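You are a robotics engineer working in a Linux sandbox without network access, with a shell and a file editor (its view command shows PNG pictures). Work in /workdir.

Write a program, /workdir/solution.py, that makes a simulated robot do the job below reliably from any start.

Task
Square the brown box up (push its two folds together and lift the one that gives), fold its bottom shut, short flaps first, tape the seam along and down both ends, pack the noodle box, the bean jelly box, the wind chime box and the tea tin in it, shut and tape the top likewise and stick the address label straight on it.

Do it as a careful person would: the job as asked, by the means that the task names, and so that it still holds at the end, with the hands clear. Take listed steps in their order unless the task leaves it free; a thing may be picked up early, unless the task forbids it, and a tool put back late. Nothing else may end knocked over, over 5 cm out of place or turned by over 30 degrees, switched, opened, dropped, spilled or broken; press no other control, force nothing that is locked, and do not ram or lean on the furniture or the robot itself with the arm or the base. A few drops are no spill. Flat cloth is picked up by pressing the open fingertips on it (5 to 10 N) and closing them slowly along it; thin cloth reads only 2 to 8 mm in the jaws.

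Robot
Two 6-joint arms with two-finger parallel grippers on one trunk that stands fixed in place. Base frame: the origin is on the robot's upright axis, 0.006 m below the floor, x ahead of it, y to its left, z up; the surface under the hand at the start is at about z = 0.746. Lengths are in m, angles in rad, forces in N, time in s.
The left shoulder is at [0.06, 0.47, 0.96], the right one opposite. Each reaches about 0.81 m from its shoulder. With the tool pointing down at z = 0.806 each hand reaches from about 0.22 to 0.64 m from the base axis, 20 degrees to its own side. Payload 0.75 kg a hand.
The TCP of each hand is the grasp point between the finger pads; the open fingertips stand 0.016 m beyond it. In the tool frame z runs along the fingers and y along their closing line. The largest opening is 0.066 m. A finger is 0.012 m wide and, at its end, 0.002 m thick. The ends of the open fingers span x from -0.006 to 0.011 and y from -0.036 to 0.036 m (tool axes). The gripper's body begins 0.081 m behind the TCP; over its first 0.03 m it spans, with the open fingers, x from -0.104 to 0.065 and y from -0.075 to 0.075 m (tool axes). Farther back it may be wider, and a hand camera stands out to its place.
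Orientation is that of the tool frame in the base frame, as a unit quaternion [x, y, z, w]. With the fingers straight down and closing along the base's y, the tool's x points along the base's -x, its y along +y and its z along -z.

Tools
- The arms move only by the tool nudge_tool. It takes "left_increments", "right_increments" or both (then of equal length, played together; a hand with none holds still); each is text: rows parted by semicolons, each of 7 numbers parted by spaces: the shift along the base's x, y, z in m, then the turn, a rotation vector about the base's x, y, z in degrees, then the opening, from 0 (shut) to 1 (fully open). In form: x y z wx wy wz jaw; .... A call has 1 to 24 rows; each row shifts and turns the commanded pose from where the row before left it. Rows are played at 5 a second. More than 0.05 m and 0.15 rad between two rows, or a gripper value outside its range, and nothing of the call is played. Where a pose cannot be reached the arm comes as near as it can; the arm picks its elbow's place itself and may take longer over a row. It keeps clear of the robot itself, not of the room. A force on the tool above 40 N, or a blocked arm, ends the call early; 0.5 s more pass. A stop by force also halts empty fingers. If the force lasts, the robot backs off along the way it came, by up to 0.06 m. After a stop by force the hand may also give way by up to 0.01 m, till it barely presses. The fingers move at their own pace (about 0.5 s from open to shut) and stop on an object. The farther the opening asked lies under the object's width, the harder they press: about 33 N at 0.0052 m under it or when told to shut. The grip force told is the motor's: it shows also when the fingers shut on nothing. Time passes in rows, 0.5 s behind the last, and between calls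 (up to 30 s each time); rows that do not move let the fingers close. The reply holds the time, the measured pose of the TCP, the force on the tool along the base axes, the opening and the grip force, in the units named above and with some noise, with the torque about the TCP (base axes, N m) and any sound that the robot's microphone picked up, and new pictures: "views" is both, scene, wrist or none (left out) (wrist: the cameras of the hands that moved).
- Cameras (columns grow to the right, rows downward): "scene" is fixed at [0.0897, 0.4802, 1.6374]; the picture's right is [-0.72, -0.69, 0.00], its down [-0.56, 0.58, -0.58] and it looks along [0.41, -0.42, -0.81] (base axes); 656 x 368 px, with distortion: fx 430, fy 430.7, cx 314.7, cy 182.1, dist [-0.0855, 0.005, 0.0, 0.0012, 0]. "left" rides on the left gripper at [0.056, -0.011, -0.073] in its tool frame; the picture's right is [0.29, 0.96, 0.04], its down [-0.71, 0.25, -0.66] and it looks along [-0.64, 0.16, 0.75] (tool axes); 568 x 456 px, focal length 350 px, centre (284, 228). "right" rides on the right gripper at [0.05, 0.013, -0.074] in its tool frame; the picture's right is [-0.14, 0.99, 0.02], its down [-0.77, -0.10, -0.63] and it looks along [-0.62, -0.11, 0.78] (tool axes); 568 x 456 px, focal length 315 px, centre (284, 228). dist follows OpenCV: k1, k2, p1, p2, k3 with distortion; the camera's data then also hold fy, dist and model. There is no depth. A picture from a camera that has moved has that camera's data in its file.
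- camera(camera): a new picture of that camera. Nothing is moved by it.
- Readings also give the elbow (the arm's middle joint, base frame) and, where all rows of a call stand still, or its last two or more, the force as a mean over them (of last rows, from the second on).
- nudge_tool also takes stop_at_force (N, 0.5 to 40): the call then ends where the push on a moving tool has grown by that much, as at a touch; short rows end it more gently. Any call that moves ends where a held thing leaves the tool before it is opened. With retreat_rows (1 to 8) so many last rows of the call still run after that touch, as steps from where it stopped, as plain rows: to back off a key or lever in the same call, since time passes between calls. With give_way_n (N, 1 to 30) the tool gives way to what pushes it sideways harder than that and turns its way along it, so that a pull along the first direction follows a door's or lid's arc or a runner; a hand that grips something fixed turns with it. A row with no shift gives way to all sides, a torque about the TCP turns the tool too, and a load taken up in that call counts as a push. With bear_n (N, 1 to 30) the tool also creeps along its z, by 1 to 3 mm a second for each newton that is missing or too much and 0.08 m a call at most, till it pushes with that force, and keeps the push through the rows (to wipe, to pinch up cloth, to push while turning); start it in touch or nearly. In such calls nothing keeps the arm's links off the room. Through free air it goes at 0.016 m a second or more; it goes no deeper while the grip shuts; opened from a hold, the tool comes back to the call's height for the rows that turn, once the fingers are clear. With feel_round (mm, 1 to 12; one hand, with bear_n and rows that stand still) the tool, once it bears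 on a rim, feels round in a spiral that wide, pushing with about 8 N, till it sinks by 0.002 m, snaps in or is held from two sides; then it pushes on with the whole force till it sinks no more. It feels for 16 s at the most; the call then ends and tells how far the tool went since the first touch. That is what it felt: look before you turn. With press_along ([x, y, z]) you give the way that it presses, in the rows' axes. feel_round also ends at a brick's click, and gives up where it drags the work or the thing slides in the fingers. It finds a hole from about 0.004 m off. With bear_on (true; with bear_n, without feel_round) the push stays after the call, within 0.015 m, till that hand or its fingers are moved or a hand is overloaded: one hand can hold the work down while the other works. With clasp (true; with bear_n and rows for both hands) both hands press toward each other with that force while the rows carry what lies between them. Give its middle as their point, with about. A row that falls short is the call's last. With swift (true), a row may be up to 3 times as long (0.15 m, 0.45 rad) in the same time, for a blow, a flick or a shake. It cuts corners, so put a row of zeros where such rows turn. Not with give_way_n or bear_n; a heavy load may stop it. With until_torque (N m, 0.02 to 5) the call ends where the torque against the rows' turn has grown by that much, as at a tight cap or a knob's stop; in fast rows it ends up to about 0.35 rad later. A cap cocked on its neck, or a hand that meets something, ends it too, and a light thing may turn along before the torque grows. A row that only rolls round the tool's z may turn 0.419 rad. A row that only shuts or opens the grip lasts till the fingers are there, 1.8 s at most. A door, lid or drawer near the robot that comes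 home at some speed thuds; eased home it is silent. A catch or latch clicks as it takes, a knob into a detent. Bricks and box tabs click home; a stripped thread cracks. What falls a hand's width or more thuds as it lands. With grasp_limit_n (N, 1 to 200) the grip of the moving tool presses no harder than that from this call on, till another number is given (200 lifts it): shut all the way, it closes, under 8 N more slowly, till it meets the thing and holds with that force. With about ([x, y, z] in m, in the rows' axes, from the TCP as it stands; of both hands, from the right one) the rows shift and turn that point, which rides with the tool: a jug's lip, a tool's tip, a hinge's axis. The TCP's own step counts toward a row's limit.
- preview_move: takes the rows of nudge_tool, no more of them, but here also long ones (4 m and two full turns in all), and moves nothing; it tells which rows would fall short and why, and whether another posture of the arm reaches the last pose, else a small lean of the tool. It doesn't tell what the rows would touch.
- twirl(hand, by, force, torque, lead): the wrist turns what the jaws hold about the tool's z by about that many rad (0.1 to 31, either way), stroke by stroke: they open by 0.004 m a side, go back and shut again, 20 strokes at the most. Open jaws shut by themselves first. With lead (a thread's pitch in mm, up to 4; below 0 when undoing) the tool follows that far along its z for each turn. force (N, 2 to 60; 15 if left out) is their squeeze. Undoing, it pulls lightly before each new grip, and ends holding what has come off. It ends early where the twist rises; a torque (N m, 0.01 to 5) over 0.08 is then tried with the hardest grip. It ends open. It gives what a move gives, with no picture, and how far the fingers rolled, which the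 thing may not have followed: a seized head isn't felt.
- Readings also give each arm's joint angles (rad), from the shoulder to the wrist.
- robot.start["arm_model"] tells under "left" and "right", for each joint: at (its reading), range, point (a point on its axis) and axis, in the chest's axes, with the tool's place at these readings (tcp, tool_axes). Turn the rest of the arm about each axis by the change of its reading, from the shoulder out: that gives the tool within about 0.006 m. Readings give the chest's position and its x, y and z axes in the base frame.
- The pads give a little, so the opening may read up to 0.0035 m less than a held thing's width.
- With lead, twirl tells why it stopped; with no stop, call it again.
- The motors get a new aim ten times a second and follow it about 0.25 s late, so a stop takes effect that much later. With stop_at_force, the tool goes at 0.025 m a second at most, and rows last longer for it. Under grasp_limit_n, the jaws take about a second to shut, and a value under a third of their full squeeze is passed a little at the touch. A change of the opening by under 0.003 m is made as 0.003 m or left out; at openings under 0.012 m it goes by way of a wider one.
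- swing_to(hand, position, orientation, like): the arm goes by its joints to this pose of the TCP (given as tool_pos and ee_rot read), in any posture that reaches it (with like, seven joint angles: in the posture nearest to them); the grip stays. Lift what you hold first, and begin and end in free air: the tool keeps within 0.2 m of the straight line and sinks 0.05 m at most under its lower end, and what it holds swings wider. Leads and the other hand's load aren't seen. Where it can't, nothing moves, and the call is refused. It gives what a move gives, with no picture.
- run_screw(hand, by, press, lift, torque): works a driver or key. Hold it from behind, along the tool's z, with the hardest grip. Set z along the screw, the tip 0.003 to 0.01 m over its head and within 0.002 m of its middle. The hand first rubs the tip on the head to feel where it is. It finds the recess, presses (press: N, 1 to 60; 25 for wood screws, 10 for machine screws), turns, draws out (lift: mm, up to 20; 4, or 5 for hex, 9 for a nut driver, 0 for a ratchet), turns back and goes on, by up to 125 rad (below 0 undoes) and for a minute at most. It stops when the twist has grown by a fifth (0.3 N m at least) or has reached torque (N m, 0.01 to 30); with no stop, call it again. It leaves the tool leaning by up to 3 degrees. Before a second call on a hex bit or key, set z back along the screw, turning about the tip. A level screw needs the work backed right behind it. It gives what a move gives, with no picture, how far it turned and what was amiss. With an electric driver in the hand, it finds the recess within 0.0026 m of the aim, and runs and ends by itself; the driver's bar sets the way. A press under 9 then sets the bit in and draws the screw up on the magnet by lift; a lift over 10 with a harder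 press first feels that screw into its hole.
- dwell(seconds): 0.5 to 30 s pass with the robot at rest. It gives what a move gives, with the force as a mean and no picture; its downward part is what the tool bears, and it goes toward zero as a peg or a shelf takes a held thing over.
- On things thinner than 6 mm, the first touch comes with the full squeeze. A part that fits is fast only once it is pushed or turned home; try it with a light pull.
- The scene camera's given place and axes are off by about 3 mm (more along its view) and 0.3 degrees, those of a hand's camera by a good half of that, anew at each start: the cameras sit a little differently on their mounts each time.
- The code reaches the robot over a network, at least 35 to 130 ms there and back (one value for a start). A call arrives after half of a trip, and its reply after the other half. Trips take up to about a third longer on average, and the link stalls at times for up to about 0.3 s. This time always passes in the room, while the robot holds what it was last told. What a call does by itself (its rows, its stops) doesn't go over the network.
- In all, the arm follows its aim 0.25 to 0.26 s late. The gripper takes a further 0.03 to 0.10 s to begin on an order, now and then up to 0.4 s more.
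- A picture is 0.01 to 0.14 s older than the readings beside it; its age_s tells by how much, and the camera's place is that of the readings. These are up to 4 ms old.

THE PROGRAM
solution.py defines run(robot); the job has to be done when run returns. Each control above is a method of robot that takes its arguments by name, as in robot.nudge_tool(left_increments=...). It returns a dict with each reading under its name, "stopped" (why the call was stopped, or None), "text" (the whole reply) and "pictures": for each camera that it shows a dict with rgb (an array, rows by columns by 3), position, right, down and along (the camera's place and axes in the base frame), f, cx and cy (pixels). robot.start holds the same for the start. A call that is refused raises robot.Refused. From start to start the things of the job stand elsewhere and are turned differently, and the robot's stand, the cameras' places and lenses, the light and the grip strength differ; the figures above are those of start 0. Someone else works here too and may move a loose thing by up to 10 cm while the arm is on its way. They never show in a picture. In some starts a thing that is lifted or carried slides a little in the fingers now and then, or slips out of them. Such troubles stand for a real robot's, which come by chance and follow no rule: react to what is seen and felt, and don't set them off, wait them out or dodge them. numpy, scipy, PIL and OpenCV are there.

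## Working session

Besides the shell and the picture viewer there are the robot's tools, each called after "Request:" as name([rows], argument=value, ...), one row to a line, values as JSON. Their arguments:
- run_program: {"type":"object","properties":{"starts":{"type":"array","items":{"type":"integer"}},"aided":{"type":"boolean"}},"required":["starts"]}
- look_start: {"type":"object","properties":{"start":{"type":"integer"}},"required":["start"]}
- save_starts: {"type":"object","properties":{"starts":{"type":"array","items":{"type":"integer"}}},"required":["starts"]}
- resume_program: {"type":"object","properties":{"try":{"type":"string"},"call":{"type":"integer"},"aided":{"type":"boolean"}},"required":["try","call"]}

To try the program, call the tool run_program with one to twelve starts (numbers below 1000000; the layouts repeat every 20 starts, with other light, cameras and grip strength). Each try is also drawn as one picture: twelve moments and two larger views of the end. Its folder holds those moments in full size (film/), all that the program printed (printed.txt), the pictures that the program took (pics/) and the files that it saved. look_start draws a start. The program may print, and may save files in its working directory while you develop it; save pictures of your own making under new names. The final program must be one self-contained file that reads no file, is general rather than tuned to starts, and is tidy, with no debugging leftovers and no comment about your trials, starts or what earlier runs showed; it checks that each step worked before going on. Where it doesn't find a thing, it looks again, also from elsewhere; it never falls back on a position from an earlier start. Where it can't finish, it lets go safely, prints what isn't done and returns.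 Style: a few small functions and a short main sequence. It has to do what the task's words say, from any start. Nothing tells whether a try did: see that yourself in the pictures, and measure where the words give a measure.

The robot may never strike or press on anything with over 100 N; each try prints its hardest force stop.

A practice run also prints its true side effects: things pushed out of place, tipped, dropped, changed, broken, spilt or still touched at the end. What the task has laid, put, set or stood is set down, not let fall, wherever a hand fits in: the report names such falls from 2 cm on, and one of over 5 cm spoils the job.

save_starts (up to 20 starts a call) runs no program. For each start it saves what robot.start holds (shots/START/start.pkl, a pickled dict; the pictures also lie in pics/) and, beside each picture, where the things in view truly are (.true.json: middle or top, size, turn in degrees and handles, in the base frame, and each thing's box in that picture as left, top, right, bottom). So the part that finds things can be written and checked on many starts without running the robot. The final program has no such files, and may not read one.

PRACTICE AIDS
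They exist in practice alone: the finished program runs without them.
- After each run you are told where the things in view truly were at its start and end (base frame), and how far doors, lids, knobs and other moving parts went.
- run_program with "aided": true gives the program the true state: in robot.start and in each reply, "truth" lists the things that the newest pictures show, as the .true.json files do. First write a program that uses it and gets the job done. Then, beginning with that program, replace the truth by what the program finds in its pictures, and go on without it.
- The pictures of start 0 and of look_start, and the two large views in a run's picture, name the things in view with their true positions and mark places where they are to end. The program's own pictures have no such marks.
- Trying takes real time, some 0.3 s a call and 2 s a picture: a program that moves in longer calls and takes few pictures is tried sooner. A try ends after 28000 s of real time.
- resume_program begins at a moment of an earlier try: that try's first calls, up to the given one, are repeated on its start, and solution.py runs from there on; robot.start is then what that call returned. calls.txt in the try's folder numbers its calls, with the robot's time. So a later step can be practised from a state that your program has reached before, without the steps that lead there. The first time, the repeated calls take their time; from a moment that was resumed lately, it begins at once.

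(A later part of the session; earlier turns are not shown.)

```bash
cd /workdir && cat src/d_things.py src/e_bench.py src/j_main.py
```

```text
# ---------------------------------------------------------------- the things of the job

BROWN = tinted(36, 13, 0.26, 0.62)
CARD, FLAP = 0.004, 0.0813
SHORT, LONG = [0, 2], [1, 3]  # the walls, counted round the box from the one on its +x side
HALF = (0.115, 0.08, 0.115, 0.08)  # from the box's middle to the inside of each wall
HINGE = (0.0465, 0.0505, 0.0465, 0.0505)  # from the middle of each wall to its flaps
END, SIDE, TOP = HALF[0] + CARD, HALF[1] + CARD, HINGE[1] + CARD  # the outside of the shut box, from its middle
ACROSS = -90  # the yaw at which each hand has one end of the box before it
ASLANT = -37  # the yaw at which the right hand can go all along the seam


class Carton:
    """The brown box. Its x runs along the seams and its z toward the end that is being worked on."""

    def __init__(self, T, corner=2.0, upper=(0, 0, 0, 0), lower=(0, 0, 0, 0)):
        self.T, self.corner = T, corner  # the corner angle is 90 when the box is square
        self.upper, self.lower = vec(*upper), vec(*lower)  # how far each flap is folded inward

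    def wall(self, k):
        """The frame in the middle of a wall's inner face, with x outward."""
        if k in SHORT:
            return self.T @ turn(Z, 90 * k) @ level(HALF[k], 0, 0, self.corner - 90)
        return self.T @ turn(Z, 90 * k) @ shift(HALF[k] * sin(self.corner), -HALF[k] * cos(self.corner), 0)

    def walls(self):
        return [span(self.wall(k), (0, -HALF[k - 1], -HINGE[k]), (CARD, HALF[k - 1], HINGE[k])) for k in range(4)]

    def rim(self, k, end=1):
        return self.wall(k) @ shift(0, 0, end * HINGE[k])

    def hinge(self, k, end=1):
        """The frame in the middle of a flap's crease, with the flap along its z and x out of its outer face."""
        return self.rim(k, end) @ turn(Y, -self.upper[k] if end > 0 else self.lower[k])

    def flaps(self, end):
        return [span(self.hinge(k, end), (0, 0.0027 - HALF[k - 1], 0), (CARD, HALF[k - 1] - 0.0027, end * FLAP))
                for k in range(4)]

    def blocks(self):
        return self.walls() + self.flaps(1) + self.flaps(-1)

    def holds(self, thing):
        return self.lower.min() > 45 and np.all(np.abs((inv(self.T) @ thing.T)[:2, 3]) < HALF[:2])

    def at(self, T):
        return Carton(T, self.corner, self.upper, self.lower)

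    def resting(self, height):
        """The same box, raised or lowered so that it rests on that height."""
        return self.at(shift(0, 0, height - min(block.corners[:, 2].min() for block in self.blocks())) @ self.T)


def lying_carton(x, y, table, yaw, corner):
    return Carton(level(x, y, table + CARD + HALF[1] * sin(corner), yaw) @ turn(X, 90), corner)


BLUE, WINE = tinted(217, 12, 0.3), tinted(-1, 16, 0.27, 0.62)
CREAM = both(tinted(48, 16, 0.11, 0.3), lambda view: ramp(view.lightness, 0.4, 0.55))
GREEN, GOLD, MINT = tinted(103, 20, 0.2), tinted(52, 12, 0.25), tinted(145, 18, 0.15)
RED, ORANGE = tinted(2, 13, 0.62), tinted(35, 11, 0.75)


class Kind:
    """A loose thing. Its frame is on the table; the fingers close along its y."""

    size, yaws = vec(), range(0, 180, 5)
    spins, pitches = (0, 180), (0, 10, -10, 20, -20, 15, 25, 30, -30, 38, 45, 52, 60)  # how the hand may be turned and leant on it
    force, weight, merged = 12, 1.0, True
    enough = 0.62  # so much of its outline has to agree with the pictures
    leans = 40  # how far it may lean after a fall
    other_holds = (0,)  # how far along it may be taken where its usual hold is hard to get at

    def __init__(self, name, colour, **traits):
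        self.__dict__.update(name=name, colour=colour, **traits)

    def bulk(self, size):
        """The room that it takes up."""
        return [Block(shift(0, 0, size[2] / 2), size, CUBE if len(self.yaws) > 1 else DRUM)]

    def body(self, size):
        """The parts whose outline, in its colour, tells exactly where it is."""
        return self.bulk(size)

    @cached_property
    def marks(self):
        """The parts, with their colours, that tell it from other things."""
        return [(self.bulk(self.size)[0], filled(self.colour))]

    def hold(self, size):
        """Where the fingertips take it."""
        return vec(0, 0, size[2] - 0.018)

    def openings(self, size):
        return [min(size[1] + play, OPEN) for play in (0.015, 0.009)]


class Thing(namedtuple("Thing", "kind T size")):
    def blocks(self):
        return [block.moved(self.T) for block in self.kind.bulk(self.size)]

    def body(self):
        return [block.moved(self.T) for block in self.kind.body(self.size)]

    def moved(self, T):
        return self._replace(T=T @ self.T)

    def changed(self, change):
        """The thing shifted along x and y, turned about x, y and z and grown by so much, with its foot as high as before."""
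        T = shift(*change[:2], 0) @ pose(self.T[:3, 3], rot(np.radians(change[2:5])) @ self.T[:3, :3])
        thing = Thing(self.kind, T, self.size + change[5:])
        return thing.moved(shift(0, 0, self.foot() - thing.foot())) if change[2:4].any() else thing

    def foot(self):
        return min(block.corners[:, 2].min() for block in self.blocks())

    def lying(self):
        return self._replace(T=level(*self.T[:3, 3], yaw_of(self.T)))


def patch(width, height, shape=CUBE):
    return Block(shift(0, 0, height), vec(width, width, 0), shape)


NOODLES = Kind("noodle box", BLUE, size=vec(0.17, 0.05, 0.032), other_holds=(-0.033, 0.033))
JELLY = Kind("bean jelly box", WINE, size=vec(0.125, 0.044, 0.03), other_holds=(-0.033, 0.033))
CHIME = Kind("wind chime box", either(CREAM, white), size=vec(0.055, 0.055, 0.054), spins=(0, 90, 180, 270),
             yaws=range(0, 90, 5), marks=[(patch(0.054, 0.02), filled(CREAM)), (patch(0.024, 0.054), printed)], merged=False,
             body=lambda size: [Block(shift(0, 0, size[2] / 2), size), Block(shift(0, 0, size[2]), size * (1, 1, 0))])
TIN = Kind("tea tin", either(GREEN, GOLD), size=vec(0.05, 0.05, 0.07), spins=range(0, 360, 30), yaws=(0,), enough=0.45, leans=95,
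           marks=[(patch(0.05, 0.015, DRUM), filled(GREEN)), (patch(0.05, 0.066, DRUM), filled(GOLD))])
GOODS = (NOODLES, JELLY, CHIME, TIN)

HANDLE = span(BASE, (-0.1524, -0.0267, 0.0153), (-0.0236, -0.0073, 0.0427))
ROLL = span(BASE, (-0.017, -0.045, 0.005), (0.091, 0.063, 0.054), DRUM)
HUB = span(BASE, (-0.001, -0.029, 0.054), (0.075, 0.047, 0.055), DRUM)
ROLLER = span(BASE, (0.1295, -0.0625, 0.003), (0.1535, -0.0385, 0.055), DRUM)
NOSE = span(BASE, (0.06, -0.055, 0.0), (0.14, -0.015, 0.055))
GUN = Kind("tape gun", either(RED, ORANGE), yaws=range(0, 360, 6), spins=(180, 0), force=200, weight=4.7,
           enough=0.45, marks=[(HUB, RED), (HANDLE, RED)], body=lambda size: [ROLL, HANDLE], openings=lambda size: [0.046],
           bulk=lambda size: [ROLL, ROLLER, NOSE, HANDLE], hold=lambda size: vec(-0.033, -0.017, 0.021), other_holds=(-0.05,))

SHEET = span(BASE, (-0.038, -0.057, 0.075), (0.038, 0.057, 0.0755))
HEADER = span(BASE, (-0.038, 0.037, 0.075), (0.038, 0.057, 0.075))
FEEDER = span(BASE, (-0.06, -0.033, 0), (0.06, 0.085, 0.075))
OVERHANG = span(BASE, (-0.04, -0.059, 0.02), (0.04, 0, 0.076))
LABEL = Kind("address label", either(white, MINT), yaws=range(0, 360, 6), body=lambda size: [SHEET], enough=0.5,
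             marks=[(SHEET, either(white, MINT)), (HEADER, MINT), (FEEDER, filled(dark))], bulk=lambda size: [OVERHANG, FEEDER])


# ---------------------------------------------------------------- looking

CEILING = 0.085  # nothing loose stands higher on the table; the hands travel above it
DEPTH = 0.47  # of the part of the table that is worked on
SWING = 0.165  # the radius that the box needs to be turned round
SPOTS = {"left": [(0.3, 0.17), (0.43, 0.0), (0.35, 0.3), (0.58, 0.3), (0.42, 0.48), (0.25, 0.44)],
         "right": [(0.3, -0.17), (0.43, -0.06), (0.33, -0.33), (0.52, -0.42), (0.25, -0.44)]}


def slight(change):
    return pose(change[:3], rot(change[3:]))


class Bench(Motion):
    """The robot with what it knows of the table and of the things on it."""

    def __init__(self, robot):
        super().__init__(robot)
        self.table = shift(0.3, 0, 0.746)  # a pose on its front edge, with x inward
        self.clutter = np.zeros((1, 3))  # places where the table was not seen to be bare
        self.box, self.things = None, {}
        self.gun_place = None  # where the tape gun was taken from, till it is put back
        self.gun_home = BASE  # its own place, in the frame of where it lies
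        self.scene_camera = Block(camera_pose(robot.start["pictures"]["scene"]), vec(0.12, 0.06, 0.06))
        self.scene_error, self.greys = BASE, {}

    def room(self):
        """The robot's platform, the scene camera, what leans at the back of the table and the walls at its ends."""
        back = self.table @ shift(DEPTH + 0.02, 0, 0) @ turn(Y, 25)
        return [span(BASE, (-0.4, -0.6, 0), (0.178, 0.6, 0.83)), self.scene_camera, span(back, (0, -1, 0), (1, 1, 0.3)),
                span(self.table, (-1, 0.61, 0), (1, 1, 1)), span(self.table, (-1, -1, 0), (1, -0.68, 1))]

    def top(self, height=0.0):
        return span(self.table, (0, -1, -0.3), (1, 1, height))

    def loose(self, but=None):
        return [block for kind, thing in self.things.items() if kind is not but for block in thing.blocks()]

    def carton(self):
        return self.box.blocks() if self.box else []

    @cached_property
    def work_spot(self):
        """The place nearest to the robot where the box can be turned round on the table."""
        def drawback(spot):
            return norm(spot - wanted) - 4 * clearance(vec(*spot, self.table[2, 3])[None], self.things[LABEL].blocks(), SWING)

        wanted = vec(max(np.interp(self.table[0, 3], (0.285, 0.365), (0.42, 0.47)), self.table[0, 3] + 0.105), -0.025)
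        return min((wanted + (x, y) for x in np.arange(0, 0.04, 0.01) for y in np.arange(-0.06, 0.06, 0.01)), key=drawback)

    def headroom(self, T):
        """How far a hand at T has to rise to be above all that is around it, with what it holds."""
        near = [block for block in self.carton() if block.gaps(T[None, :3, 3]) < 0.15]
        return max(max(block.corners[:, 2].max() for block in near + [self.top(CEILING)]) + 0.07 - T[2, 3], 0.04)

    def reach(self, arm, plan):
        """Bring the hand to the first pose of a plan."""
        if plan.cost > 3:
            raise Trouble(f"the {arm.name} hand has no room or no reach")
        arm.opening = arm.opening if arm.cargo else plan.opening
        self.travel(arm, plan.q, self.room() + self.carton() + [self.top(CEILING)])

    def snap(self, arm=None):
        """A picture by a hand's camera or by the scene camera."""
        name = arm.name if arm else "scene"
        self.wait(0.5)
        view = View(self.robot.camera(camera=name)["pictures"][name], self.arms, arm)
        view.correct(self.scene_error)
        self.greys[name] = (self.greys.get(name, [np.ones((1, 3))]) + [view.table_grey(self.table[2, 3])])[:10]
        view.white = np.median(np.vstack(self.greys[name]), axis=0)
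        return view

    def look(self, arm, target, side=0, elevation=55, distance=0.33, roll=0):
        """A picture of a point, taken about so far round from the arm's own direction and so steeply."""
        def way_of(opening, aside, steeper, farther):
            bearing = np.degrees(np.arctan2(*(target - arm.shoulder)[1::-1])) + (side + aside) * arm.sign
            gaze = (turn(Z, bearing) @ turn(Y, elevation + steeper))[:3, 0]
            eye = pointing(target - (distance + farther) * gaze, gaze, np.cross(Z, gaze)) @ turn(Z, roll * arm.sign)
            return [eye @ inv(pointing(arm.camera[:3, 3], (0.005, 0, 0.03) - arm.camera[:3, 3], Y))]

        other = self.other(arm)
        blocks = self.room() + self.carton() + [self.top(CEILING + 0.02)] + other.blocks(other.q)
        self.reach(arm, arm.choose(way_of, blocks, opening=[OPEN], aside=(0, 15, -15, 30, -30), steeper=(0, -8, 8, -16, 20, 32),
                                   farther=(0, 0.04, 0.08)))
        return self.snap(arm)

    def scan(self, side=0):
        """Pictures of the whole table."""
        views = []
        for arm in self.free_arms():
            views += [self.look(arm, vec(*spot, self.table[2, 3]), side, 62, 0.43) for spot in SPOTS[arm.name]]
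            self.park(arm)
        return views + [self.snap()]

    def park(self, arm):
        self.reach(arm, Plan(0, PARKED, None, OPEN, None))

    def calibrate(self, views):
        """Find the flat box, and learn from pictures of it how far off the joints' readings and the cameras are."""
        flat = span(shift(0, 0, self.table[2, 3]), (-0.195, -0.13, 0), (0.195, 0.13, 0.01))
        x, y, yaw = search(views, [(flat, BROWN)], [view.hidden() for view in views], range(-180, 0, 4))[0]
        close = []
        for arm in self.arms:
            for side, elevation, roll in ((45, 55, -30), (0, 45, -90), (0, 52, 0), (-45, 55, 30), (0, 45, 90)):
                close.append(self.look(arm, vec(x, y, flat.T[2, 3]), side, elevation, 0.36, roll))
            self.park(arm)
        close.append(self.snap())

        def blocks_of(values):
            self.scene_error = slight(values[4:10])
            for arm, errors in zip(self.arms, values[10:].reshape(2, 12)):
                arm.offset, arm.mount_error = errors[:6], slight(errors[6:])
            for view in close:
                view.correct(self.scene_error)
            return lying_carton(*values[:4], 2).blocks()

        per_arm = [0.025, 0.004, 0.004, 0.05, 0.03, 0.04, 0.0015, 0.0015, 0.0025, 0.003, 0.003, 0.003]
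        doubt = vec(0.02, 0.02, 0.012, 5, 0.003, 0.003, 0.005, 0.005, 0.005, 0.005, *per_arm * 2)
        result = fit(close, blocks_of, vec(x, y, self.table[2, 3], yaw, *[0] * 30), doubt, BROWN,
                     [view.hidden() for view in close], (70, 40, 20, 8, 4, 2))
        blocks_of(result.values)
        for view in views:
            view.correct(self.scene_error)
        self.box, self.table = lying_carton(*result.values[:4], 2), shift(self.table[0, 3], 0, result.values[2])
        return result

    def find_edge(self, views):
        """Find the table's front edge, before which the floor shows dark."""
        seen = from_above(views, dark, [view.hidden() for view in views], self.table[2, 3])
        darkness = np.nansum(seen - 0.5, 0) / (np.isfinite(seen).sum(0) + 0.5) * (np.abs(MAP[..., 1]) < 0.42)
        yaws, depths = np.arange(-15, 16), np.arange(0, 0.5, MAP_CELL)
        before = np.cumsum([np.histogram(MAP @ turn(Z, yaw)[:3, 0], depths, weights=darkness)[0] for yaw in yaws], axis=1)
        i, j = np.unravel_index(before.argmax(), before.shape)
        self.table = turn(Z, yaws[i]) @ shift(depths[j + 1], 0, self.table[2, 3])

    def locate(self, kind, views, near=None, ruled_out=()):
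        """The likeliest place of a thing in the views, and the share of its outline that agrees with it."""
        allowed = np.all(np.abs(apply(inv(self.table), MAP)[..., :2] - (DEPTH / 2, 0)) < (DEPTH / 2, 0.6), axis=2)
        if near:
            allowed &= np.linalg.norm(MAP[..., :2] - near.T[:2, 3], axis=2) < 0.15
        for thing in ruled_out:
            allowed &= np.linalg.norm(MAP[..., :2] - thing.T[:2, 3], axis=2) > 0.08
        marks = [(block.moved(shift(0, 0, self.table[2, 3])), colour) for block, colour in kind.marks]
        places = search(views, marks, [view.hidden() for view in views], kind.yaws, allowed)
        return max((self.refine(Thing(kind, level(x, y, self.table[2, 3], yaw), kind.size), views) for x, y, yaw in places),
                   key=lambda found: found[1])

    def refine(self, thing, views, size_doubt=0.05, reaches=(16, 10, 5, 3, 2), tilt_doubt=0):
        """The same for a thing that is about as given."""
        kind = thing.kind
        doubt = vec(0.015, 0.015, tilt_doubt, tilt_doubt, 15 * (len(kind.yaws) > 1), *kind.size * size_doubt)
        result = fit(views, lambda change: thing.changed(change).body(), 0 * doubt, doubt, kind.colour,
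                     [view.hidden() for view in views], reaches, kind.merged)
        return thing.changed(result.values), result.share

    def locate_leaning(self, near, views):
        """The same for a thing that has fallen over or onto something."""
        def thing_of(change):
            return flat.changed(vec(*change, *0 * near.size))

        kind, flat = near.kind, near._replace(T=level(*near.T[:2, 3], self.table[2, 3], yaw_of(near.T)))
        rough = rough_fit(views, lambda change: thing_of(change).body(), vec(0.1, 0.1, kind.leans, kind.leans, 45),
                          filled(kind.colour), [view.hidden() for view in views])
        return self.refine(thing_of(rough), views, 0.001, (30, 16, 8, 4, 2), 15)

    def examine(self, likely):
        """Look closely at where a thing is likely to be, from ever more sides, and tell whether it is seen near there."""
        kind, views = likely.kind, []
        for sides in ((-25, 25), (50, 0), (-50, 10), ()):
            views += [self.look(self.nearest_arm(likely.T), likely.T[:3, 3] + 0.03 * Z, side, 58, 0.3) for side in sides]
            found, share = self.locate(kind, views[-2:], likely) if sides else self.locate_leaning(likely, views)
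            if share > kind.enough:
                self.things[kind] = found
                return True
        return False

    def find(self, kind):
        """Look for a thing: first where it was, then wherever else a scan shows it."""
        tried = []
        for side in (0, 20, -20):
            likely = self.locate(kind, self.scan(side), ruled_out=tried)[0] if tried else self.things[kind]
            if self.examine(likely):
                return self.things[kind]
            tried.append(likely)
        raise Trouble(f"the {kind.name} is not to be found")

    def free_arms(self):
        return [arm for arm in self.arms if not (arm.busy or arm.cargo)]

    def nearest_arm(self, T):
        return min(self.free_arms(), key=lambda arm: norm(T[:3, 3] - arm.shoulder))

    def find_box(self, corner=0.1, flaps=0.1):
        """Look at the box, which is about as expected, from both sides. The arguments tell how unsure its angles are."""
        def box_of(values):
            T = shift(*values[:2], 0) @ pose(old.T[:3, 3]) @ turn(Z, values[2]) @ pose(0, old.T[:3, :3])
            return Carton(T, old.corner + values[3], old.upper + values[4:8], old.lower + values[8:]).resting(self.table[2, 3])

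        def blocks_of(values):
            return box_of(values).blocks()

        old, views, guess = self.box, [], np.zeros(12)
        doubt, colour = vec(0.02, 0.02, 8, corner, *[flaps] * 4, *[3] * 4), either(BROWN, ORANGE)
        for side, elevation, enough in ((0, 45, 0.7), (25, 35, 0.66), (-25, 55, 0.62)):
            views += [self.look(arm, box_of(guess).T[:3, 3], side, elevation, 0.38) for arm in self.free_arms()] + [self.snap()]
            hidden = [view.hidden(self.loose()) for view in views]
            fit_from = partial(fit, views, blocks_of, doubt=doubt, colour=colour, hidden=hidden, reaches=(40, 24, 12, 6, 3, 2))
            results = [fit_from(guess)]
            if side:
                results.append(fit_from(rough_fit(views, blocks_of, doubt * (8, 8, 5, 4, 8, 8, 8, 8, 1, 1, 1, 1), colour, hidden)))
            if best_fit(results).share < 0.85:
                results.append(fit_from(best_fit(results).values))
            if best_fit(results).share > enough:
                self.box = box_of(best_fit(results).values)
                return self.box
        raise Trouble("the box is not as it should be")

    def survey(self):
        """Find the table and everything on it."""
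        for arm in self.arms:
            self.swing(arm, PARKED)
        for side in (0, 20, -20):
            views = self.scan(side)
            if self.calibrate(views).share > 0.7:
                break
        else:
            raise Trouble("the flat box is not to be found")
        self.find_edge(views)
        for kind in (*GOODS, GUN, LABEL):
            self.things[kind], share = self.locate(kind, views)
            if share < kind.enough:
                self.find(kind)
        self.find_clutter(views)

    def look_round(self):
        """See whether any of the things outside the box has been moved."""
        views = self.scan()
        for kind in [kind for kind, thing in self.things.items() if not self.box.holds(thing)]:
            found, share = self.locate(kind, views)
            if share > kind.enough:
                self.things[kind] = found

    def find_clutter(self, views):
        """Note where the table is not seen to be bare: evenly grey, all the way from its front edge or from the box."""
        def bare(view):
            shade = cv2.GaussianBlur(np.log(view.lightness + 0.05), (0, 0), 1.2)
            even = (cv2.morphologyEx(shade, cv2.MORPH_GRADIENT, np.ones((5, 5))) < 0.05) & (view.tint[1] < 0.14)
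            patches = cv2.connectedComponents(cv2.erode(np.uint8(even), np.ones((5, 5))))[1]
            start = view.cover([block.corners for block in surely_table]) > 0
            return np.where(start.any(), np.isin(patches, patches[start]) & (patches > 0), np.nan)

        known, cells = self.loose() + self.carton(), MAP + self.table[2, 3] * Z
        surely_table = [span(self.table, (0.02, y, 0), (0.04, y + 0.1, 0)) for y in np.arange(-0.5, 0.4, 0.1)]
        surely_table += [Block(self.things[kind].T, (kind.size + 0.06) * (1, 1, 0)) for kind in GOODS]
        surely_table.append(Block(self.box.T, vec(0.3, 0, 0.35)))
        seen = from_above(views, bare, [view.hidden(known) for view in views], self.table[2, 3])
        gaps = np.min([block.gaps(np.vstack(cells)) for block in known], axis=0).reshape(seen[0].shape)
        covered = np.uint8((np.nansum(seen - 0.3, 0) <= 0) & (gaps > 0.025))
        self.clutter = cells[cv2.morphologyEx(covered, cv2.MORPH_OPEN, np.ones((13, 13))) > 0][::3]


# ---------------------------------------------------------------- the job

def seal_bottom(bench):
    fold_long_flaps(bench)
    tape_seam(bench)


def seal_top(bench):
    shut_top(bench)
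    tape_seam(bench)


def put_back(bench, arm):
    """Return what a hand holds aloft to where it was taken."""
    if not arm.held or arm.width < 0.01 or (arm.at @ arm.held.T)[2, 3] < bench.table[2, 3] + 0.012:
        return
    bench.go(arm, raised(arm.aim, 0.04), speed=0.05)
    if arm.held.kind is GUN:
        put_gun(bench)
    else:
        T = bench.things[arm.held.kind].T @ inv(arm.held.T)
        put(bench, arm, [over(arm, T, ABOVE), raised(T, 0.04), T], OPEN)


def withdraw(bench):
    """Take the hands clear of the work. Flaps that were held down spring back."""
    was_held = bench.left.busy
    for arm in bench.arms[::-1]:
        put_back(bench, arm)
        let_go(bench, arm)
    if was_held:
        bench.box.upper[LONG] = np.minimum(bench.box.upper[LONG], 90 * KEPT)
    for arm in bench.arms:
        with suppress(Trouble):
            bench.park(arm)


def find_box_anew(bench, likely):
    for box in likely:
        with suppress(Trouble):
            bench.box = box
            return bench.find_box(corner=12, flaps=8)
    raise Trouble("the box is not to be found")


def persist(bench, step):
    """Take a step. Where it does not work, let go, look at the box again and begin the step anew."""
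    before = bench.box
    for last in (False, False, True):
        try:
            return step(bench)
        except Trouble:
            withdraw(bench)
            if last:
                raise
            if before:
                find_box_anew(bench, [bench.box, before])
                bench.look_round()


JOB = {
    "finding the things": [Bench.survey],
    "squaring the box up": [lay_out_goods, square_up],
    "folding and taping the bottom": [stand_up, fold_short_flaps, turn_aslant, seal_bottom],
    "turning the box over": [turn_across, lay_on_side, set_upright, turn_aslant, spread_flaps],
    **{"packing the " + kind.name: [partial(again, attempt=partial(pack, kind=kind))] for kind in GOODS},
    "shutting and taping the top": [seal_top],
    "sticking the label on": [stick_label],
    "putting the tape gun back": [partial(again, attempt=return_gun)],
}


def run(robot):
    bench, to_do = Bench(robot), list(JOB)
    try:
        while to_do:
            for step in JOB[to_do[0]]:
                persist(bench, step)
            to_do.pop(0)
        withdraw(bench)
    except Trouble as trouble:
        print(f"Stopped, because {trouble}. Not done: {', '.join(to_do) or 'nothing'}.")
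```

```bash
cd /workdir && cat src/g_box.py
```

```text
# ---------------------------------------------------------------- squaring, turning and folding the box

ASTRIDE = 0.046  # the opening of a hand that holds both long flaps down
KEPT = 0.55  # the share of a bend that a crease keeps


def left_fold(bench):
    """The frame on the table under the left fold of the lying box, with x toward the right fold."""
    x, y, _ = apply(bench.box.wall(3), (0, -HALF[0], 0))
    return level(x, y, bench.table[2, 3], yaw_of(bench.box.T))


def to_right_fold(corner):
    return 2 * vec(HALF[0] + HALF[1] * cos(corner), 0, HALF[1] * sin(corner))


def tube(ground, corner):
    """The box as it lies with its left fold on that frame."""
    x, y, _ = apply(ground, to_right_fold(corner) / 2)
    return lying_carton(x, y, ground[2, 3], yaw_of(ground), corner)


def find_tube(bench, ground, corner):
    bench.box = tube(ground, corner)
    return bench.find_box(corner=15).corner


def squaring_place(bench):
    """Make room for bending the box square, and tell where its left fold is to lie for that."""
    places = [level(bench.work_spot[0], y, bench.table[2, 3], ACROSS) for y in np.linspace(0.1, 0, 11)]
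    place = max(places, key=lambda T: clearance(span(T, (-0.16, -0.06, 0), (0.36, 0.06, 0.03)).skin, bench.loose(TIN), 0.01))
    make_room(bench, skins(tube(place, 28).blocks()))
    return place


def is_awkward(bench):
    """Whether the flat box lies with a fold too far off, or too near to the label feeder."""
    ground = left_fold(bench)
    folds = ground[:3, 3], apply(ground, to_right_fold(2))
    return (max(norm((fold - arm.shoulder)[:2]) for fold, arm in zip(folds, bench.arms)) > 0.595
            or clearance(span(ground, (-0.11, -0.05, 0.04), (0, 0.05, 0.08)).skin, bench.things[LABEL].blocks()) < -0.012)


def draw_to(bench, place):
    """Draw the flat box along the table by its near flaps."""
    def on_card(arm, box, force, up, opening, bearing):
        x, y, _ = apply(box.T, (arm.sign * 0.165, 0, 0.105))
        T = grasp(level(x, y, place[2, 3] + 2 * CARD, yaw_of(box.T) - ACROSS + arm.sign * bearing), 5)
        return arm.pressing(T, -force * Z) if force else over(arm, T, up)

    way = under_way(bench, tube(place, 2), 0)
    make_room(bench, np.vstack([skins(box.blocks()) for box in way[1::2]]))
    stages = [(way[0], 0, ABOVE), (way[0], 0, 0.02), *((box, 9, 0) for box in way), (way[-1], 0, 0.02), (way[-1], 0, ABOVE)]
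    prepare(bench, dict.fromkeys(bench.arms, on_card), stages, opening=[0.03], bearing=(50, 25, 0))(stages, 0.05)
    find_tube(bench, place, 2)


def push_folds(bench, aim_up):
    """Push the right fold toward the left one, behind which the left hand stands, and lift it.

    The box gives only to a push right on the creases, so the hands first feel for the table. aim_up shifts the right hand's push.
    """
    def on_fold(arm, rise, force, out=0, up=0, *, opening, along, first_lean, back):
        leans, ups = ((first_lean, first_lean, 14, 30, 15), (aim_up, 0.006, *[0.012] * 3)) if arm is bench.right else \
            ((18, 18, 25, 35, 45), (-0.002, -0.002, 0, 0.008, 0.011))
        lean, higher = (np.interp(rise, (0, 4, 17, 35, 80), values) for values in (leans, ups))
        across = to_right_fold(flat + rise)
        point = across * (arm is bench.right) + (arm.sign * (out - 0.001), along, felt[arm] + higher + up)
        tool = tip_at(slid(rise) @ shift(point) @ turn(X, 0 if opening else back), (0, 0, 0),
                      (-arm.sign * sin(lean), 0, -cos(lean)), -arm.sign * Y)
        return arm.pressing(tool @ shift(0.005, 0, 0), -force * arm.sign * slid(rise)[:3, :3] @ unit(across))

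    def slid(rise):
        """The box is slid to its place as it opens."""
        return blend(ground, place, ramp(rise, 24, 80 - flat))

    def beside(up):
        return Each((0, 0, 0, up), (0, 0, 0.019, up - 0.008))

    def length():
        return apart(bench.left.at @ TIP, bench.right.at @ TIP)[0]

    place, felt = squaring_place(bench), dict.fromkeys(bench.arms, 0)
    ground, flat = left_fold(bench) @ shift(-0.009, 0, 0), max(bench.box.corner, 2)
    approach = [beside(ABOVE), beside(0.036)]
    squeeze = [Each((0, 0), (0, 0, 0.019)), Each((0, 0), (0, 1)), (0, 6), (4, 9), *[(4, 22)] * 5, (17, 11)]
    lift = [(rise, max(11 - rise / 8, 3)) for rise in np.linspace(24, 80 - flat, 9)]
    leave = [(80 - flat, 0, out, up) for out, up in ((0.02, 0.005), (0.04, 0.04), (0.04, ABOVE))]
    advance = prepare(bench, dict.fromkeys(bench.arms, on_fold), approach + squeeze + lift + leave, opening=[0.04, 0],
                      along=(0, -0.015, 0.015), first_lean=(8, 0), back=(0, 15, 30, 45))
    advance(approach)
    felt.update({arm: feel_table(bench, arm) - ground[2, 3] for arm in bench.arms})
    advance(squeeze[:3], 0.03)
    first_length = length()
    advance(squeeze[3:], 0.03)
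    print("gives", first_length - length())
    if not 0.0065 < first_length - length() < 0.025:
        advance([(17, 0, 0.02, 0.02), (17, 0, 0.02, ABOVE)], 0.04)
        return find_tube(bench, ground, flat)
    advance(lift, 0.05)
    bench.wait(8)
    advance(leave, 0.04)
    return find_tube(bench, slid(80), 40)


def overbend(bench):
    """Take the right fold between the fingertips and bring it well past square, since the card springs back."""
    def as_stop(arm, corner, out, force, away, opening, back):
        lean = min(corner, 102)
        slope, up = (np.interp(lean, (50, 85, 102), values) for values in ((58, 46, 27), (0.008, 0.016, 0.042)))
        wall = ground @ shift(0, 0, CARD) @ turn(Y, -lean)
        point = pose(apply(wall, (up, 0, CARD + 0.001)), ground[:3, :3]) @ turn(X, back)
        tool = tip_at(point, (-away, 0, 0), (cos(slope), 0, -sin(slope)), -Z) @ shift(0, 0, -out)
        return arm.pressing(raised(tool, away), -wall[:3, 2] * 4 * force * ramp(corner, first, 85))

    def on_fold(arm, corner, out, force, away, opening, back):
        slope = np.interp(corner, (40, 90, 170), (52, 45, 85))
        upper_tip = to_right_fold(corner) + (-np.interp(corner, (45, 85), (0.04, inset)), 0, 2 * CARD)
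        tool = tip_at(ground, upper_tip, (-cos(slope), 0, -sin(slope)), Z) @ shift(0, -width(corner, away) / 2, -out)
        push = -vec(np.interp(corner, (30, 80, 110, 125), (1, 6, 6, 2)), 0, np.interp(corner, (50, 85, 112, 128), (0, 6, 14, 9)))
        return arm.pressing(tool, ground[:3, :3] @ push * force)

    def width(corner, away):
        """Once the left hand is away, only the upper finger bears on the box."""
        return 0.06 if away > 0.1 else 2 * (inset * sin(max(corner, 90) / 2) + CARD * cos(max(corner, 90) / 2))

    ground, first, inset = left_fold(bench), bench.box.corner, 0.026
    approach = [(first, 0.06, 0, 0.1), (first, 0.02, 0, 0), (first, 0, 0, 0)]
    bend = [(corner, 0, 1, 0) for corner in np.linspace(first, 102, 7)[1:]] + [(114, 0, 1, 0.1)]
    press = [(corner, 0, 1, 0.15) for corner in (114, 122, 128, 134)]
    unbend = [(corner, 0, 0.2, 0.15) for corner in np.linspace(134, 87, 5)] + [(90, 0.05, 0, 0.15)]
    advance = prepare(bench, {bench.left: as_stop, bench.right: on_fold}, approach + bend + press + unbend, opening=[0], back=(0, 12, 24))
    bench.grip([bench.right], width(first, 0) + 0.012)
    advance(approach, 0.05)
    for stage in bend:
        bench.right.opening = width(*stage[::3])
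        with suppress(Missed):  # the fold may leave the fingertips
            advance([stage], 0.06)
    bench.grip([bench.right], width(*press[0][::3]))
    advance(press, 0.06)
    bench.wait(14)
    advance(unbend, 0.06)
    return find_tube(bench, ground, 85)


def square_up(bench):
    if bench.box.corner < 20 and is_awkward(bench):
        draw_to(bench, squaring_place(bench))
    if bench.box.corner < 20 and not any(push_folds(bench, aim_up) > 20 for aim_up in (-0.001, 0.001, -0.002, 0.002, 0, 0.003)):
        raise Trouble("the box does not open")
    if bench.box.corner < 83 and not any(overbend(bench) > 83 for _ in range(3)):
        raise Trouble("the box does not come square")


def on_work_spot(bench, yaw):
    return bench.box.at(level(*bench.work_spot, 0, yaw)).resting(bench.table[2, 3])


def under_way(bench, last, lift):
    """The box on its way to being like the given one."""
    box = bench.box
    return [Carton(blend(box.T, last.T, t), box.corner, box.upper + t * (last.upper - box.upper),
                   box.lower).resting(bench.table[2, 3] + lift) for t in np.linspace(0, 1, 8)]


def roll_box(bench, last):
    """Lift the box by its ends and roll its near side up. The fingertips hold only while they stand square to the card."""
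    def on_end(arm, carton, gap, up, opening, slant):
        point = arm.sign * (END + 0.001 + gap) * X + upward * (0, 0.035, 0.036 - 0.028 * sin(slant))
        back = upward * (0, sin(slant), cos(slant))
        tool = tip_at(carton.T, point, -arm.sign * X - 0.09 * back, np.cross(arm.sign * X, back))
        return raised(tool, up) if gap else arm.pressing(tool, -9 * arm.sign * carton.T[:3, 0])

    first = bench.box
    if first.T[2, :3] @ last.T[2, :3] > 0.9:
        return
    upward = np.round(first.T[2, :3] + last.T[2, :3])
    stages = [(first, 0.03, 0.07), (first, 0.018, 0), *[(first, 0, 0)] * 3, *((box, 0, 0) for box in under_way(bench, last, 0.024)),
              (last, 0, 0), (last, 0, 0), (last, 0.012, 0), (last, 0.025, 0.09)]
    advance = prepare(bench, dict.fromkeys(bench.arms, on_end), stages, opening=[0.056], slant=(0, 25, 50, 75))
    bench.box = last
    advance(stages)
    bench.find_box(corner=3, flaps=3)


def check_pinch(arms):
    if min(arm.width for arm in arms) < 0.0007:
        raise Missed("a flap is not in the fingers")


def take_by_flaps(bench, flaps, last, lift, **ranges):
    """Pinch a flap with each hand named, and bring the box and these flaps to where they are in the given box."""
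    def on_edge(arm, box, out, opening, lean, along, spin):
        point = (CARD / 2, along, FLAP - 0.022 + out)
        return tip_at(box.hinge(flaps[arm]), point, (0, -arm.sign * sin(lean), -cos(lean)), spin * X)

    first = bench.box
    rested = Carton(last.T, last.corner, first.upper + KEPT * (last.upper - first.upper), last.lower)
    carry = [(box, 0) for box in under_way(bench, last, lift) + [last]]
    advance = prepare(bench, dict.fromkeys(flaps, on_edge), [(first, 0.045)] + carry + [(rested, 0.045)], opening=[0.04],
                      spin=(1, -1), **ranges)
    advance([(first, 0)], 0.04)
    bench.grip(flaps, 0)
    check_pinch(flaps)
    bench.box = rested
    advance(carry, 0.06)
    bench.wait(6)
    check_pinch(flaps)
    advance([(rested, 0)], 0.06)
    bench.grip(flaps, 0.03)
    advance([(rested, 0.045)], 0.05)
    bench.find_box(corner=2, flaps=6)


def slide_box(bench, last):
    """Move the shut box on the table, with the open fingers astride two opposite corners."""
    def on_corner(arm, box, gap, up, opening, lean, back):
        corner = box.T @ level(arm.sign * END, -arm.sign * SIDE, TOP - 0.026 + up, 45 + 90 * arm.sign)
        return tip_at(corner @ shift(0.027 - gap, 0, 0) @ turn(X, -arm.sign * back), (0, 0, 0), (sin(lean), 0, -cos(lean)), Y)

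    first = bench.box
    stages = [(first, 0.02, 0.07), (first, 0.014, 0), *((box, 0, 0) for box in under_way(bench, last, 0)), (last, 0.014, 0), (last, 0.02, 0.07)]
    prepare(bench, dict.fromkeys(bench.arms, on_corner), stages, opening=[OPEN], lean=(25, 35), back=(0, 12, 24))(stages)
    bench.box = last
    bench.find_box()


def stand_up(bench):
    roll_box(bench, on_work_spot(bench, ACROSS))


def turn_aslant(bench):
    take_by_flaps(bench, {bench.left: 3}, on_work_spot(bench, ASLANT), 0, lean=(40, 45, 50, 35, 55), along=(-0.03, -0.05, 0))


def turn_across(bench):
    slide_box(bench, on_work_spot(bench, ACROSS + 5))


def lay_on_side(bench):
    """Roll the box onto its side. From here on its open end counts as the upper one."""
    def room_for_left_hand(place):
        return clearance(span(place, (-0.28, -0.03, 0.05), (-0.19, 0.055, 0.1)).skin, bench.things[LABEL].blocks(), 0.006)

    x, y = bench.work_spot
    places = [level(max(x + 0.04, 0.47), y - 0.006 * k, bench.table[2, 3], ACROSS + 4 * k) for k in range(6)]
    roll_box(bench, bench.box.at(max(places, key=room_for_left_hand) @ turn(X, -90)).resting(bench.table[2, 3]))
    bench.box = Carton(bench.box.T @ turn(X, 180), 180 - bench.box.corner, lower=bench.box.upper)


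def set_upright(bench):
    """Roll the box onto its shut end by its short flaps, and bend these outward."""
    upright = on_work_spot(bench, ACROSS)
    upright.T[1, 3], upright.upper[SHORT] = bench.box.T[1, 3], -66
    take_by_flaps(bench, {bench.left: 2, bench.right: 0}, upright, 0.015, lean=(40, 35, 30, 25, 45, 50), along=[0])


def flap_point(angle, face, depth, off):
    """Where the fingertips are when they push a flap in to that angle, in the frame of the rim under it.

    They lie so deep behind the flap's edge: along the flap, or along their own face where that leans farther in.
    """
    lean = max(angle, face)
    return (FLAP * vec(-sin(angle), 0, cos(angle)) - depth * vec(-sin(lean), 0, cos(lean))
            + (CARD + off) * vec(cos(lean), 0, sin(lean)))


def on_flap(arm, tool, wall, angle, force):
    """The aim for a hand that is to hold a flap at that angle against its spring."""
    return arm.pressing(tool, -force * wall[:3, :3] @ vec(cos(angle), 0, sin(angle)))


def by_the_edge(wall, arm, angle, off, opening):
    """The pose of a hand that presses a flap in, at first with the fingers' underside on its edge."""
    lean, depth = (np.interp(angle, (0, 30, 60, 85, 108, 135, 160), values)
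                   for values in ((110, 102, 90, 72, 48, 26, 18), (-0.022, -0.02, -0.018, -0.012, 0.022, 0.033, 0.038)))
    tool = tip_at(wall, flap_point(angle, (166.5 - lean) * (depth < 0), depth, off + 0.004), (-sin(lean), 0, -cos(lean)), -Y)
    return on_flap(arm, tool, wall, max(angle, 56), 0 if off else 6)


def from_behind(wall, arm, angle, off, deeper=0.0, *, opening):
    """The pose of a hand that stands behind a flap, pushes it in with both fingers and meanwhile slides aside."""
    lean = np.interp(angle, (-40, 0, 53, 130, 160), (20, 38, 35, 25, 18))
    point = flap_point(angle, 20 - lean, np.interp(angle, (90, 150), (0.024, 0.036)) + deeper, off + 0.002)
    tool = tip_at(wall, point + 0.055 * ramp(angle, 30, 66) * Y, (-sin(lean), 0, -cos(lean)), -Y)
    return on_flap(arm, tool, wall, angle, 0 if off else 4)


def from_beside(wall, arm, angle, off, deeper=0.0, *, opening, lean=33, more_lean=0, spin=1, roll=32, last_roll=0, narrower=0.0,
                along=(0.012, 0.012)):
    """The pose of a hand that leans along a flap, has it between the fingers and draws it in with the hinder one."""
    roll = np.interp(angle, (-40, 0, 55, 90), (last_roll, roll, roll, last_roll))
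    lean += more_lean * ramp(angle, 70, 90)
    finger = wall @ shift(flap_point(angle, -roll, 0.023 + deeper, off + 0.002) + np.interp(angle, (40, 80), along) * Y) @ turn(Y, roll)
    tool = tip_at(finger, ((narrower - opening) / 2, 0, 0), (0, -sin(lean), -cos(lean)), spin * np.sign(lean) * X)
    return on_flap(arm, tool, wall, angle, 0 if off else 6)


def sweep(first, last, off=0.0):
    return [(angle, off) for angle in np.linspace(first, last, int(abs(last - first) / 12) + 2)]


def by_turns(last):
    """Stages for folding two upright flaps against each other.

    Pushed at the same time, only the weaker one would fold, and the light box slide away. So at first each hand
    in turn waits near its crease, where its flap does not give.
    """
    folding = [(-8, 0.004, -0.005), (8, 0, -0.005), (26, 0, -0.005), (44, 0, -0.005), (16, 0.004, -0.005)]
    upright = [(0, 0.004, 0.018), *[(6, 0, 0.018)] * 3, (0, 0.004, 0.018)]
    leaning = [(16, 0.006, 0.036), *[(30, 0, 0.036)] * 3, (16, 0.006, 0.036)]
    return [*map(Each, upright + folding, folding + leaning), (16, 0.003)] + sweep(24, last)


def fold_short_flaps(bench):
    """Bend the short flaps of the empty box so far in that they stay level.

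    They are pressed from above, which holds the box on the table. Pushed from the ends, it would shear.
    """
    for last in (148, 153, 158):
        hands = {arm: partial(by_the_edge, bench.box.rim(k)) for arm, k in zip(bench.arms, (2, 0))}
        first = max(bench.box.upper[SHORT].min() - 10, 0)
        advance = prepare(bench, hands, [(first, 0.03)] + sweep(first, last), opening=[OPEN])
        advance([(first, 0.004)] + sweep(first, last), 0.05)
        bench.wait(9)
        advance(sweep(last, 90, 0.001) + [(90, 0.06)])
        bench.box.upper[SHORT] = 90
        if bench.find_box(corner=3, flaps=8).upper[SHORT].min() > 75:
            return
    raise Trouble("the short flaps do not stay down")


def on_long_flaps(bench):
    return {bench.left: partial(from_beside, bench.box.rim(1), more_lean=12),
            bench.right: partial(from_behind, bench.box.rim(3))}


def fold_long_flaps(bench):
    """Fold both long flaps together, and leave the left hand astride the seam."""
    hands = on_long_flaps(bench)
    advance = prepare(bench, hands, [(0, 0.012)] + by_turns(90), opening=[ASTRIDE])
    advance(by_turns(90))
    hold_seam(bench)


def hold_seam(bench):
    """Let the left hand, which has come to stand astride the seam, take over both long flaps."""
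    hold_down(bench, on_long_flaps(bench)[bench.left](bench.left, 90, 1e-6, opening=ASTRIDE))
    bench.box.corner, bench.box.upper[:] = 91, 90
    bench.go(bench.right, raised(bench.right.aim @ shift(0, 0, -0.04), 0.02))
    bench.find_box(corner=2, flaps=3)


def hold_down(bench, T):
    """Bear on the shut flaps with the left hand, which should meet them at T."""
    arm = bench.left
    bench.go(arm, arm.pressing(T, -13 * Z), speed=0.04)
    arm.busy = True
    print("hold", (inv(bench.box.T) @ arm.at @ TIP - inv(bench.box.T) @ T @ TIP)[:3, 3])
    if abs((arm.at @ TIP - T @ TIP)[2, 3]) > 0.009:
        raise Trouble("the flaps do not lie level")


def spread_flaps(bench):
    """Bend the long flaps outward, to make room for the hands."""
    hands = {arm: partial(from_beside, bench.box.rim(k) @ level(CARD, 0, 0, 180), along=(0, 0)) for arm, k in zip(bench.arms, LONG)}
    first = Each(*((min(-angle, 0), 0.012) for angle in bench.box.upper[LONG]))
    advance = prepare(bench, hands, [first] + by_turns(90), opening=[ASTRIDE], lean=(-25, -15, -35), roll=(0, -10, 10))
    advance(by_turns(90))
    bench.wait(8)
    advance(sweep(90, 35, 0.001))
    bench.box.upper[LONG] = -90 * KEPT
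    if bench.find_box(flaps=8).upper.max() > -20:
        raise Trouble("the flaps do not stay open")


def places_in_box(bench, thing):
    """The flat boxes go one on the other at the near side, and the small things beside them.

    A thing comes down on one edge, a little tilted, which gives the hand more room or more reach.
    """
    def move(hold, half_turn):
        return (bench.box.T @ level(x, y, floor + thing.size[1] / 2 * sin(abs(tilt)), yaw) @ turn(X, -tilt)
                @ turn(Z, half_turn) @ shift(thing.kind.hold(thing.size)))

    side, noodles, pile = bench.nearest_arm(thing.T).sign, bench.things[NOODLES], level(0.004, -0.025, 0, 0)
    if bench.box.holds(noodles):
        pile = inv(bench.box.T) @ noodles.T
    beside, on_pile = (pile[1, 3] + noodles.size[1] / 2 + HALF[1]) / 2, (*pile[:2, 3], wrap(yaw_of(pile), 180))
    x, y, yaw, tilt = {NOODLES: (*on_pile, 12), JELLY: (*on_pile, 8), CHIME: (side * 0.033, beside, 90, 3 - 3 * side),
                       TIN: (side * 0.052, beside, 90, 3 - 3 * side)}[thing.kind]
    floor = -HINGE[0] + noodles.size[2] * (thing.kind is JELLY)
    return [partial(move, half_turn=half_turn) for half_turn in (0, 180)]


def lay_out_goods(bench):
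    """While the box is still flat, move the goods that could hardly be got at once it stands open."""
    flat = bench.box
    for kind in GOODS:
        bench.box = opened_box(bench)
        _, plan = way_to_move(bench, bench.things[kind], places_in_box(bench, bench.things[kind]))
        bench.box = flat
        if plan.cost > 1.3 or on_spot(bench, bench.things[kind]) > 0:
            again(bench, set_aside, kind)


def pack(bench, kind):
    for last in (False, True):
        thing = bench.find(kind)
        arm, plan = way_to_move(bench, thing, places_in_box(bench, thing))
        if plan.cost < 1.6 or last:
            break
        set_aside(bench, kind)
    transfer(bench, kind, arm, plan)
    view = bench.look(arm, bench.things[kind].T[:3, 3], 0, 62, 0.33)
    bench.things[kind], share = bench.refine(bench.things[kind], [view], 0.001)
    if not bench.find_box(flaps=3).holds(bench.things[kind]) or share < 0.25:
        found, share = bench.locate(kind, bench.scan())
        if share > 0.5 and not bench.box.holds(found):
            bench.things[kind] = found
            raise Missed(f"the {kind.name} is not in the box")


def span_short_flaps(bench):
    """Fold the short flaps of the full box, and leave the left hand spanning the gap between them."""
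    box, left, right = bench.box, bench.left, bench.right
    hands = {left: partial(from_beside, box.rim(2), lean=-20, spin=-1, last_roll=18, along=(-0.012, -0.045)),
             right: partial(from_beside, box.rim(0), lean=-30, roll=10, last_roll=5, narrower=OPEN - 0.04, along=(0.012, -0.008))}
    first = box.upper[SHORT].mean()
    advance = prepare(bench, hands, [(first, 0.02)] + sweep(first - 8, 99), opening=[OPEN])
    bench.grip([right], 0.04)
    advance(sweep(first - 8, 99))
    bench.wait(5)
    spanning = shift(0.041 * box.T[:3, 0]) @ hands[left](left, 99, 1e-6, opening=OPEN)
    bench.go(left, left.pressing(spanning, -3 * Z), left.pressing(raised(spanning, -0.012), -9 * Z), speed=0.04)
    left.busy, box.upper[SHORT] = True, 90
    bench.go(right, raised(right.aim @ shift(0, 0, -0.05), 0.03), speed=0.06)


def shut_top(bench):
    """Fold the short flaps, then one long flap after the other; one hand always holds the box down."""
    box, left, right = bench.box, bench.left, bench.right
    if box.upper[LONG].max() < 10:
        span_short_flaps(bench)
    for arm, k in ((right, 3), (left, 1)):
        stages = sweep(box.upper[k] - 8, 90)
        prepare(bench, {arm: on_long_flaps(bench)[arm]}, [(box.upper[k], 0.015)] + stages, opening=[ASTRIDE])(stages)
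        box.upper[k] = 90
        if arm is right:
            bench.go(right, right.pressing(right.aim, -9 * Z), speed=0.04)
        if arm is right and left.busy:
            bench.go(left, raised(left.aim, 0.04), raised(left.aim, 0.05) @ shift(0, 0, -0.05), speed=0.06)
    hold_seam(bench)
```

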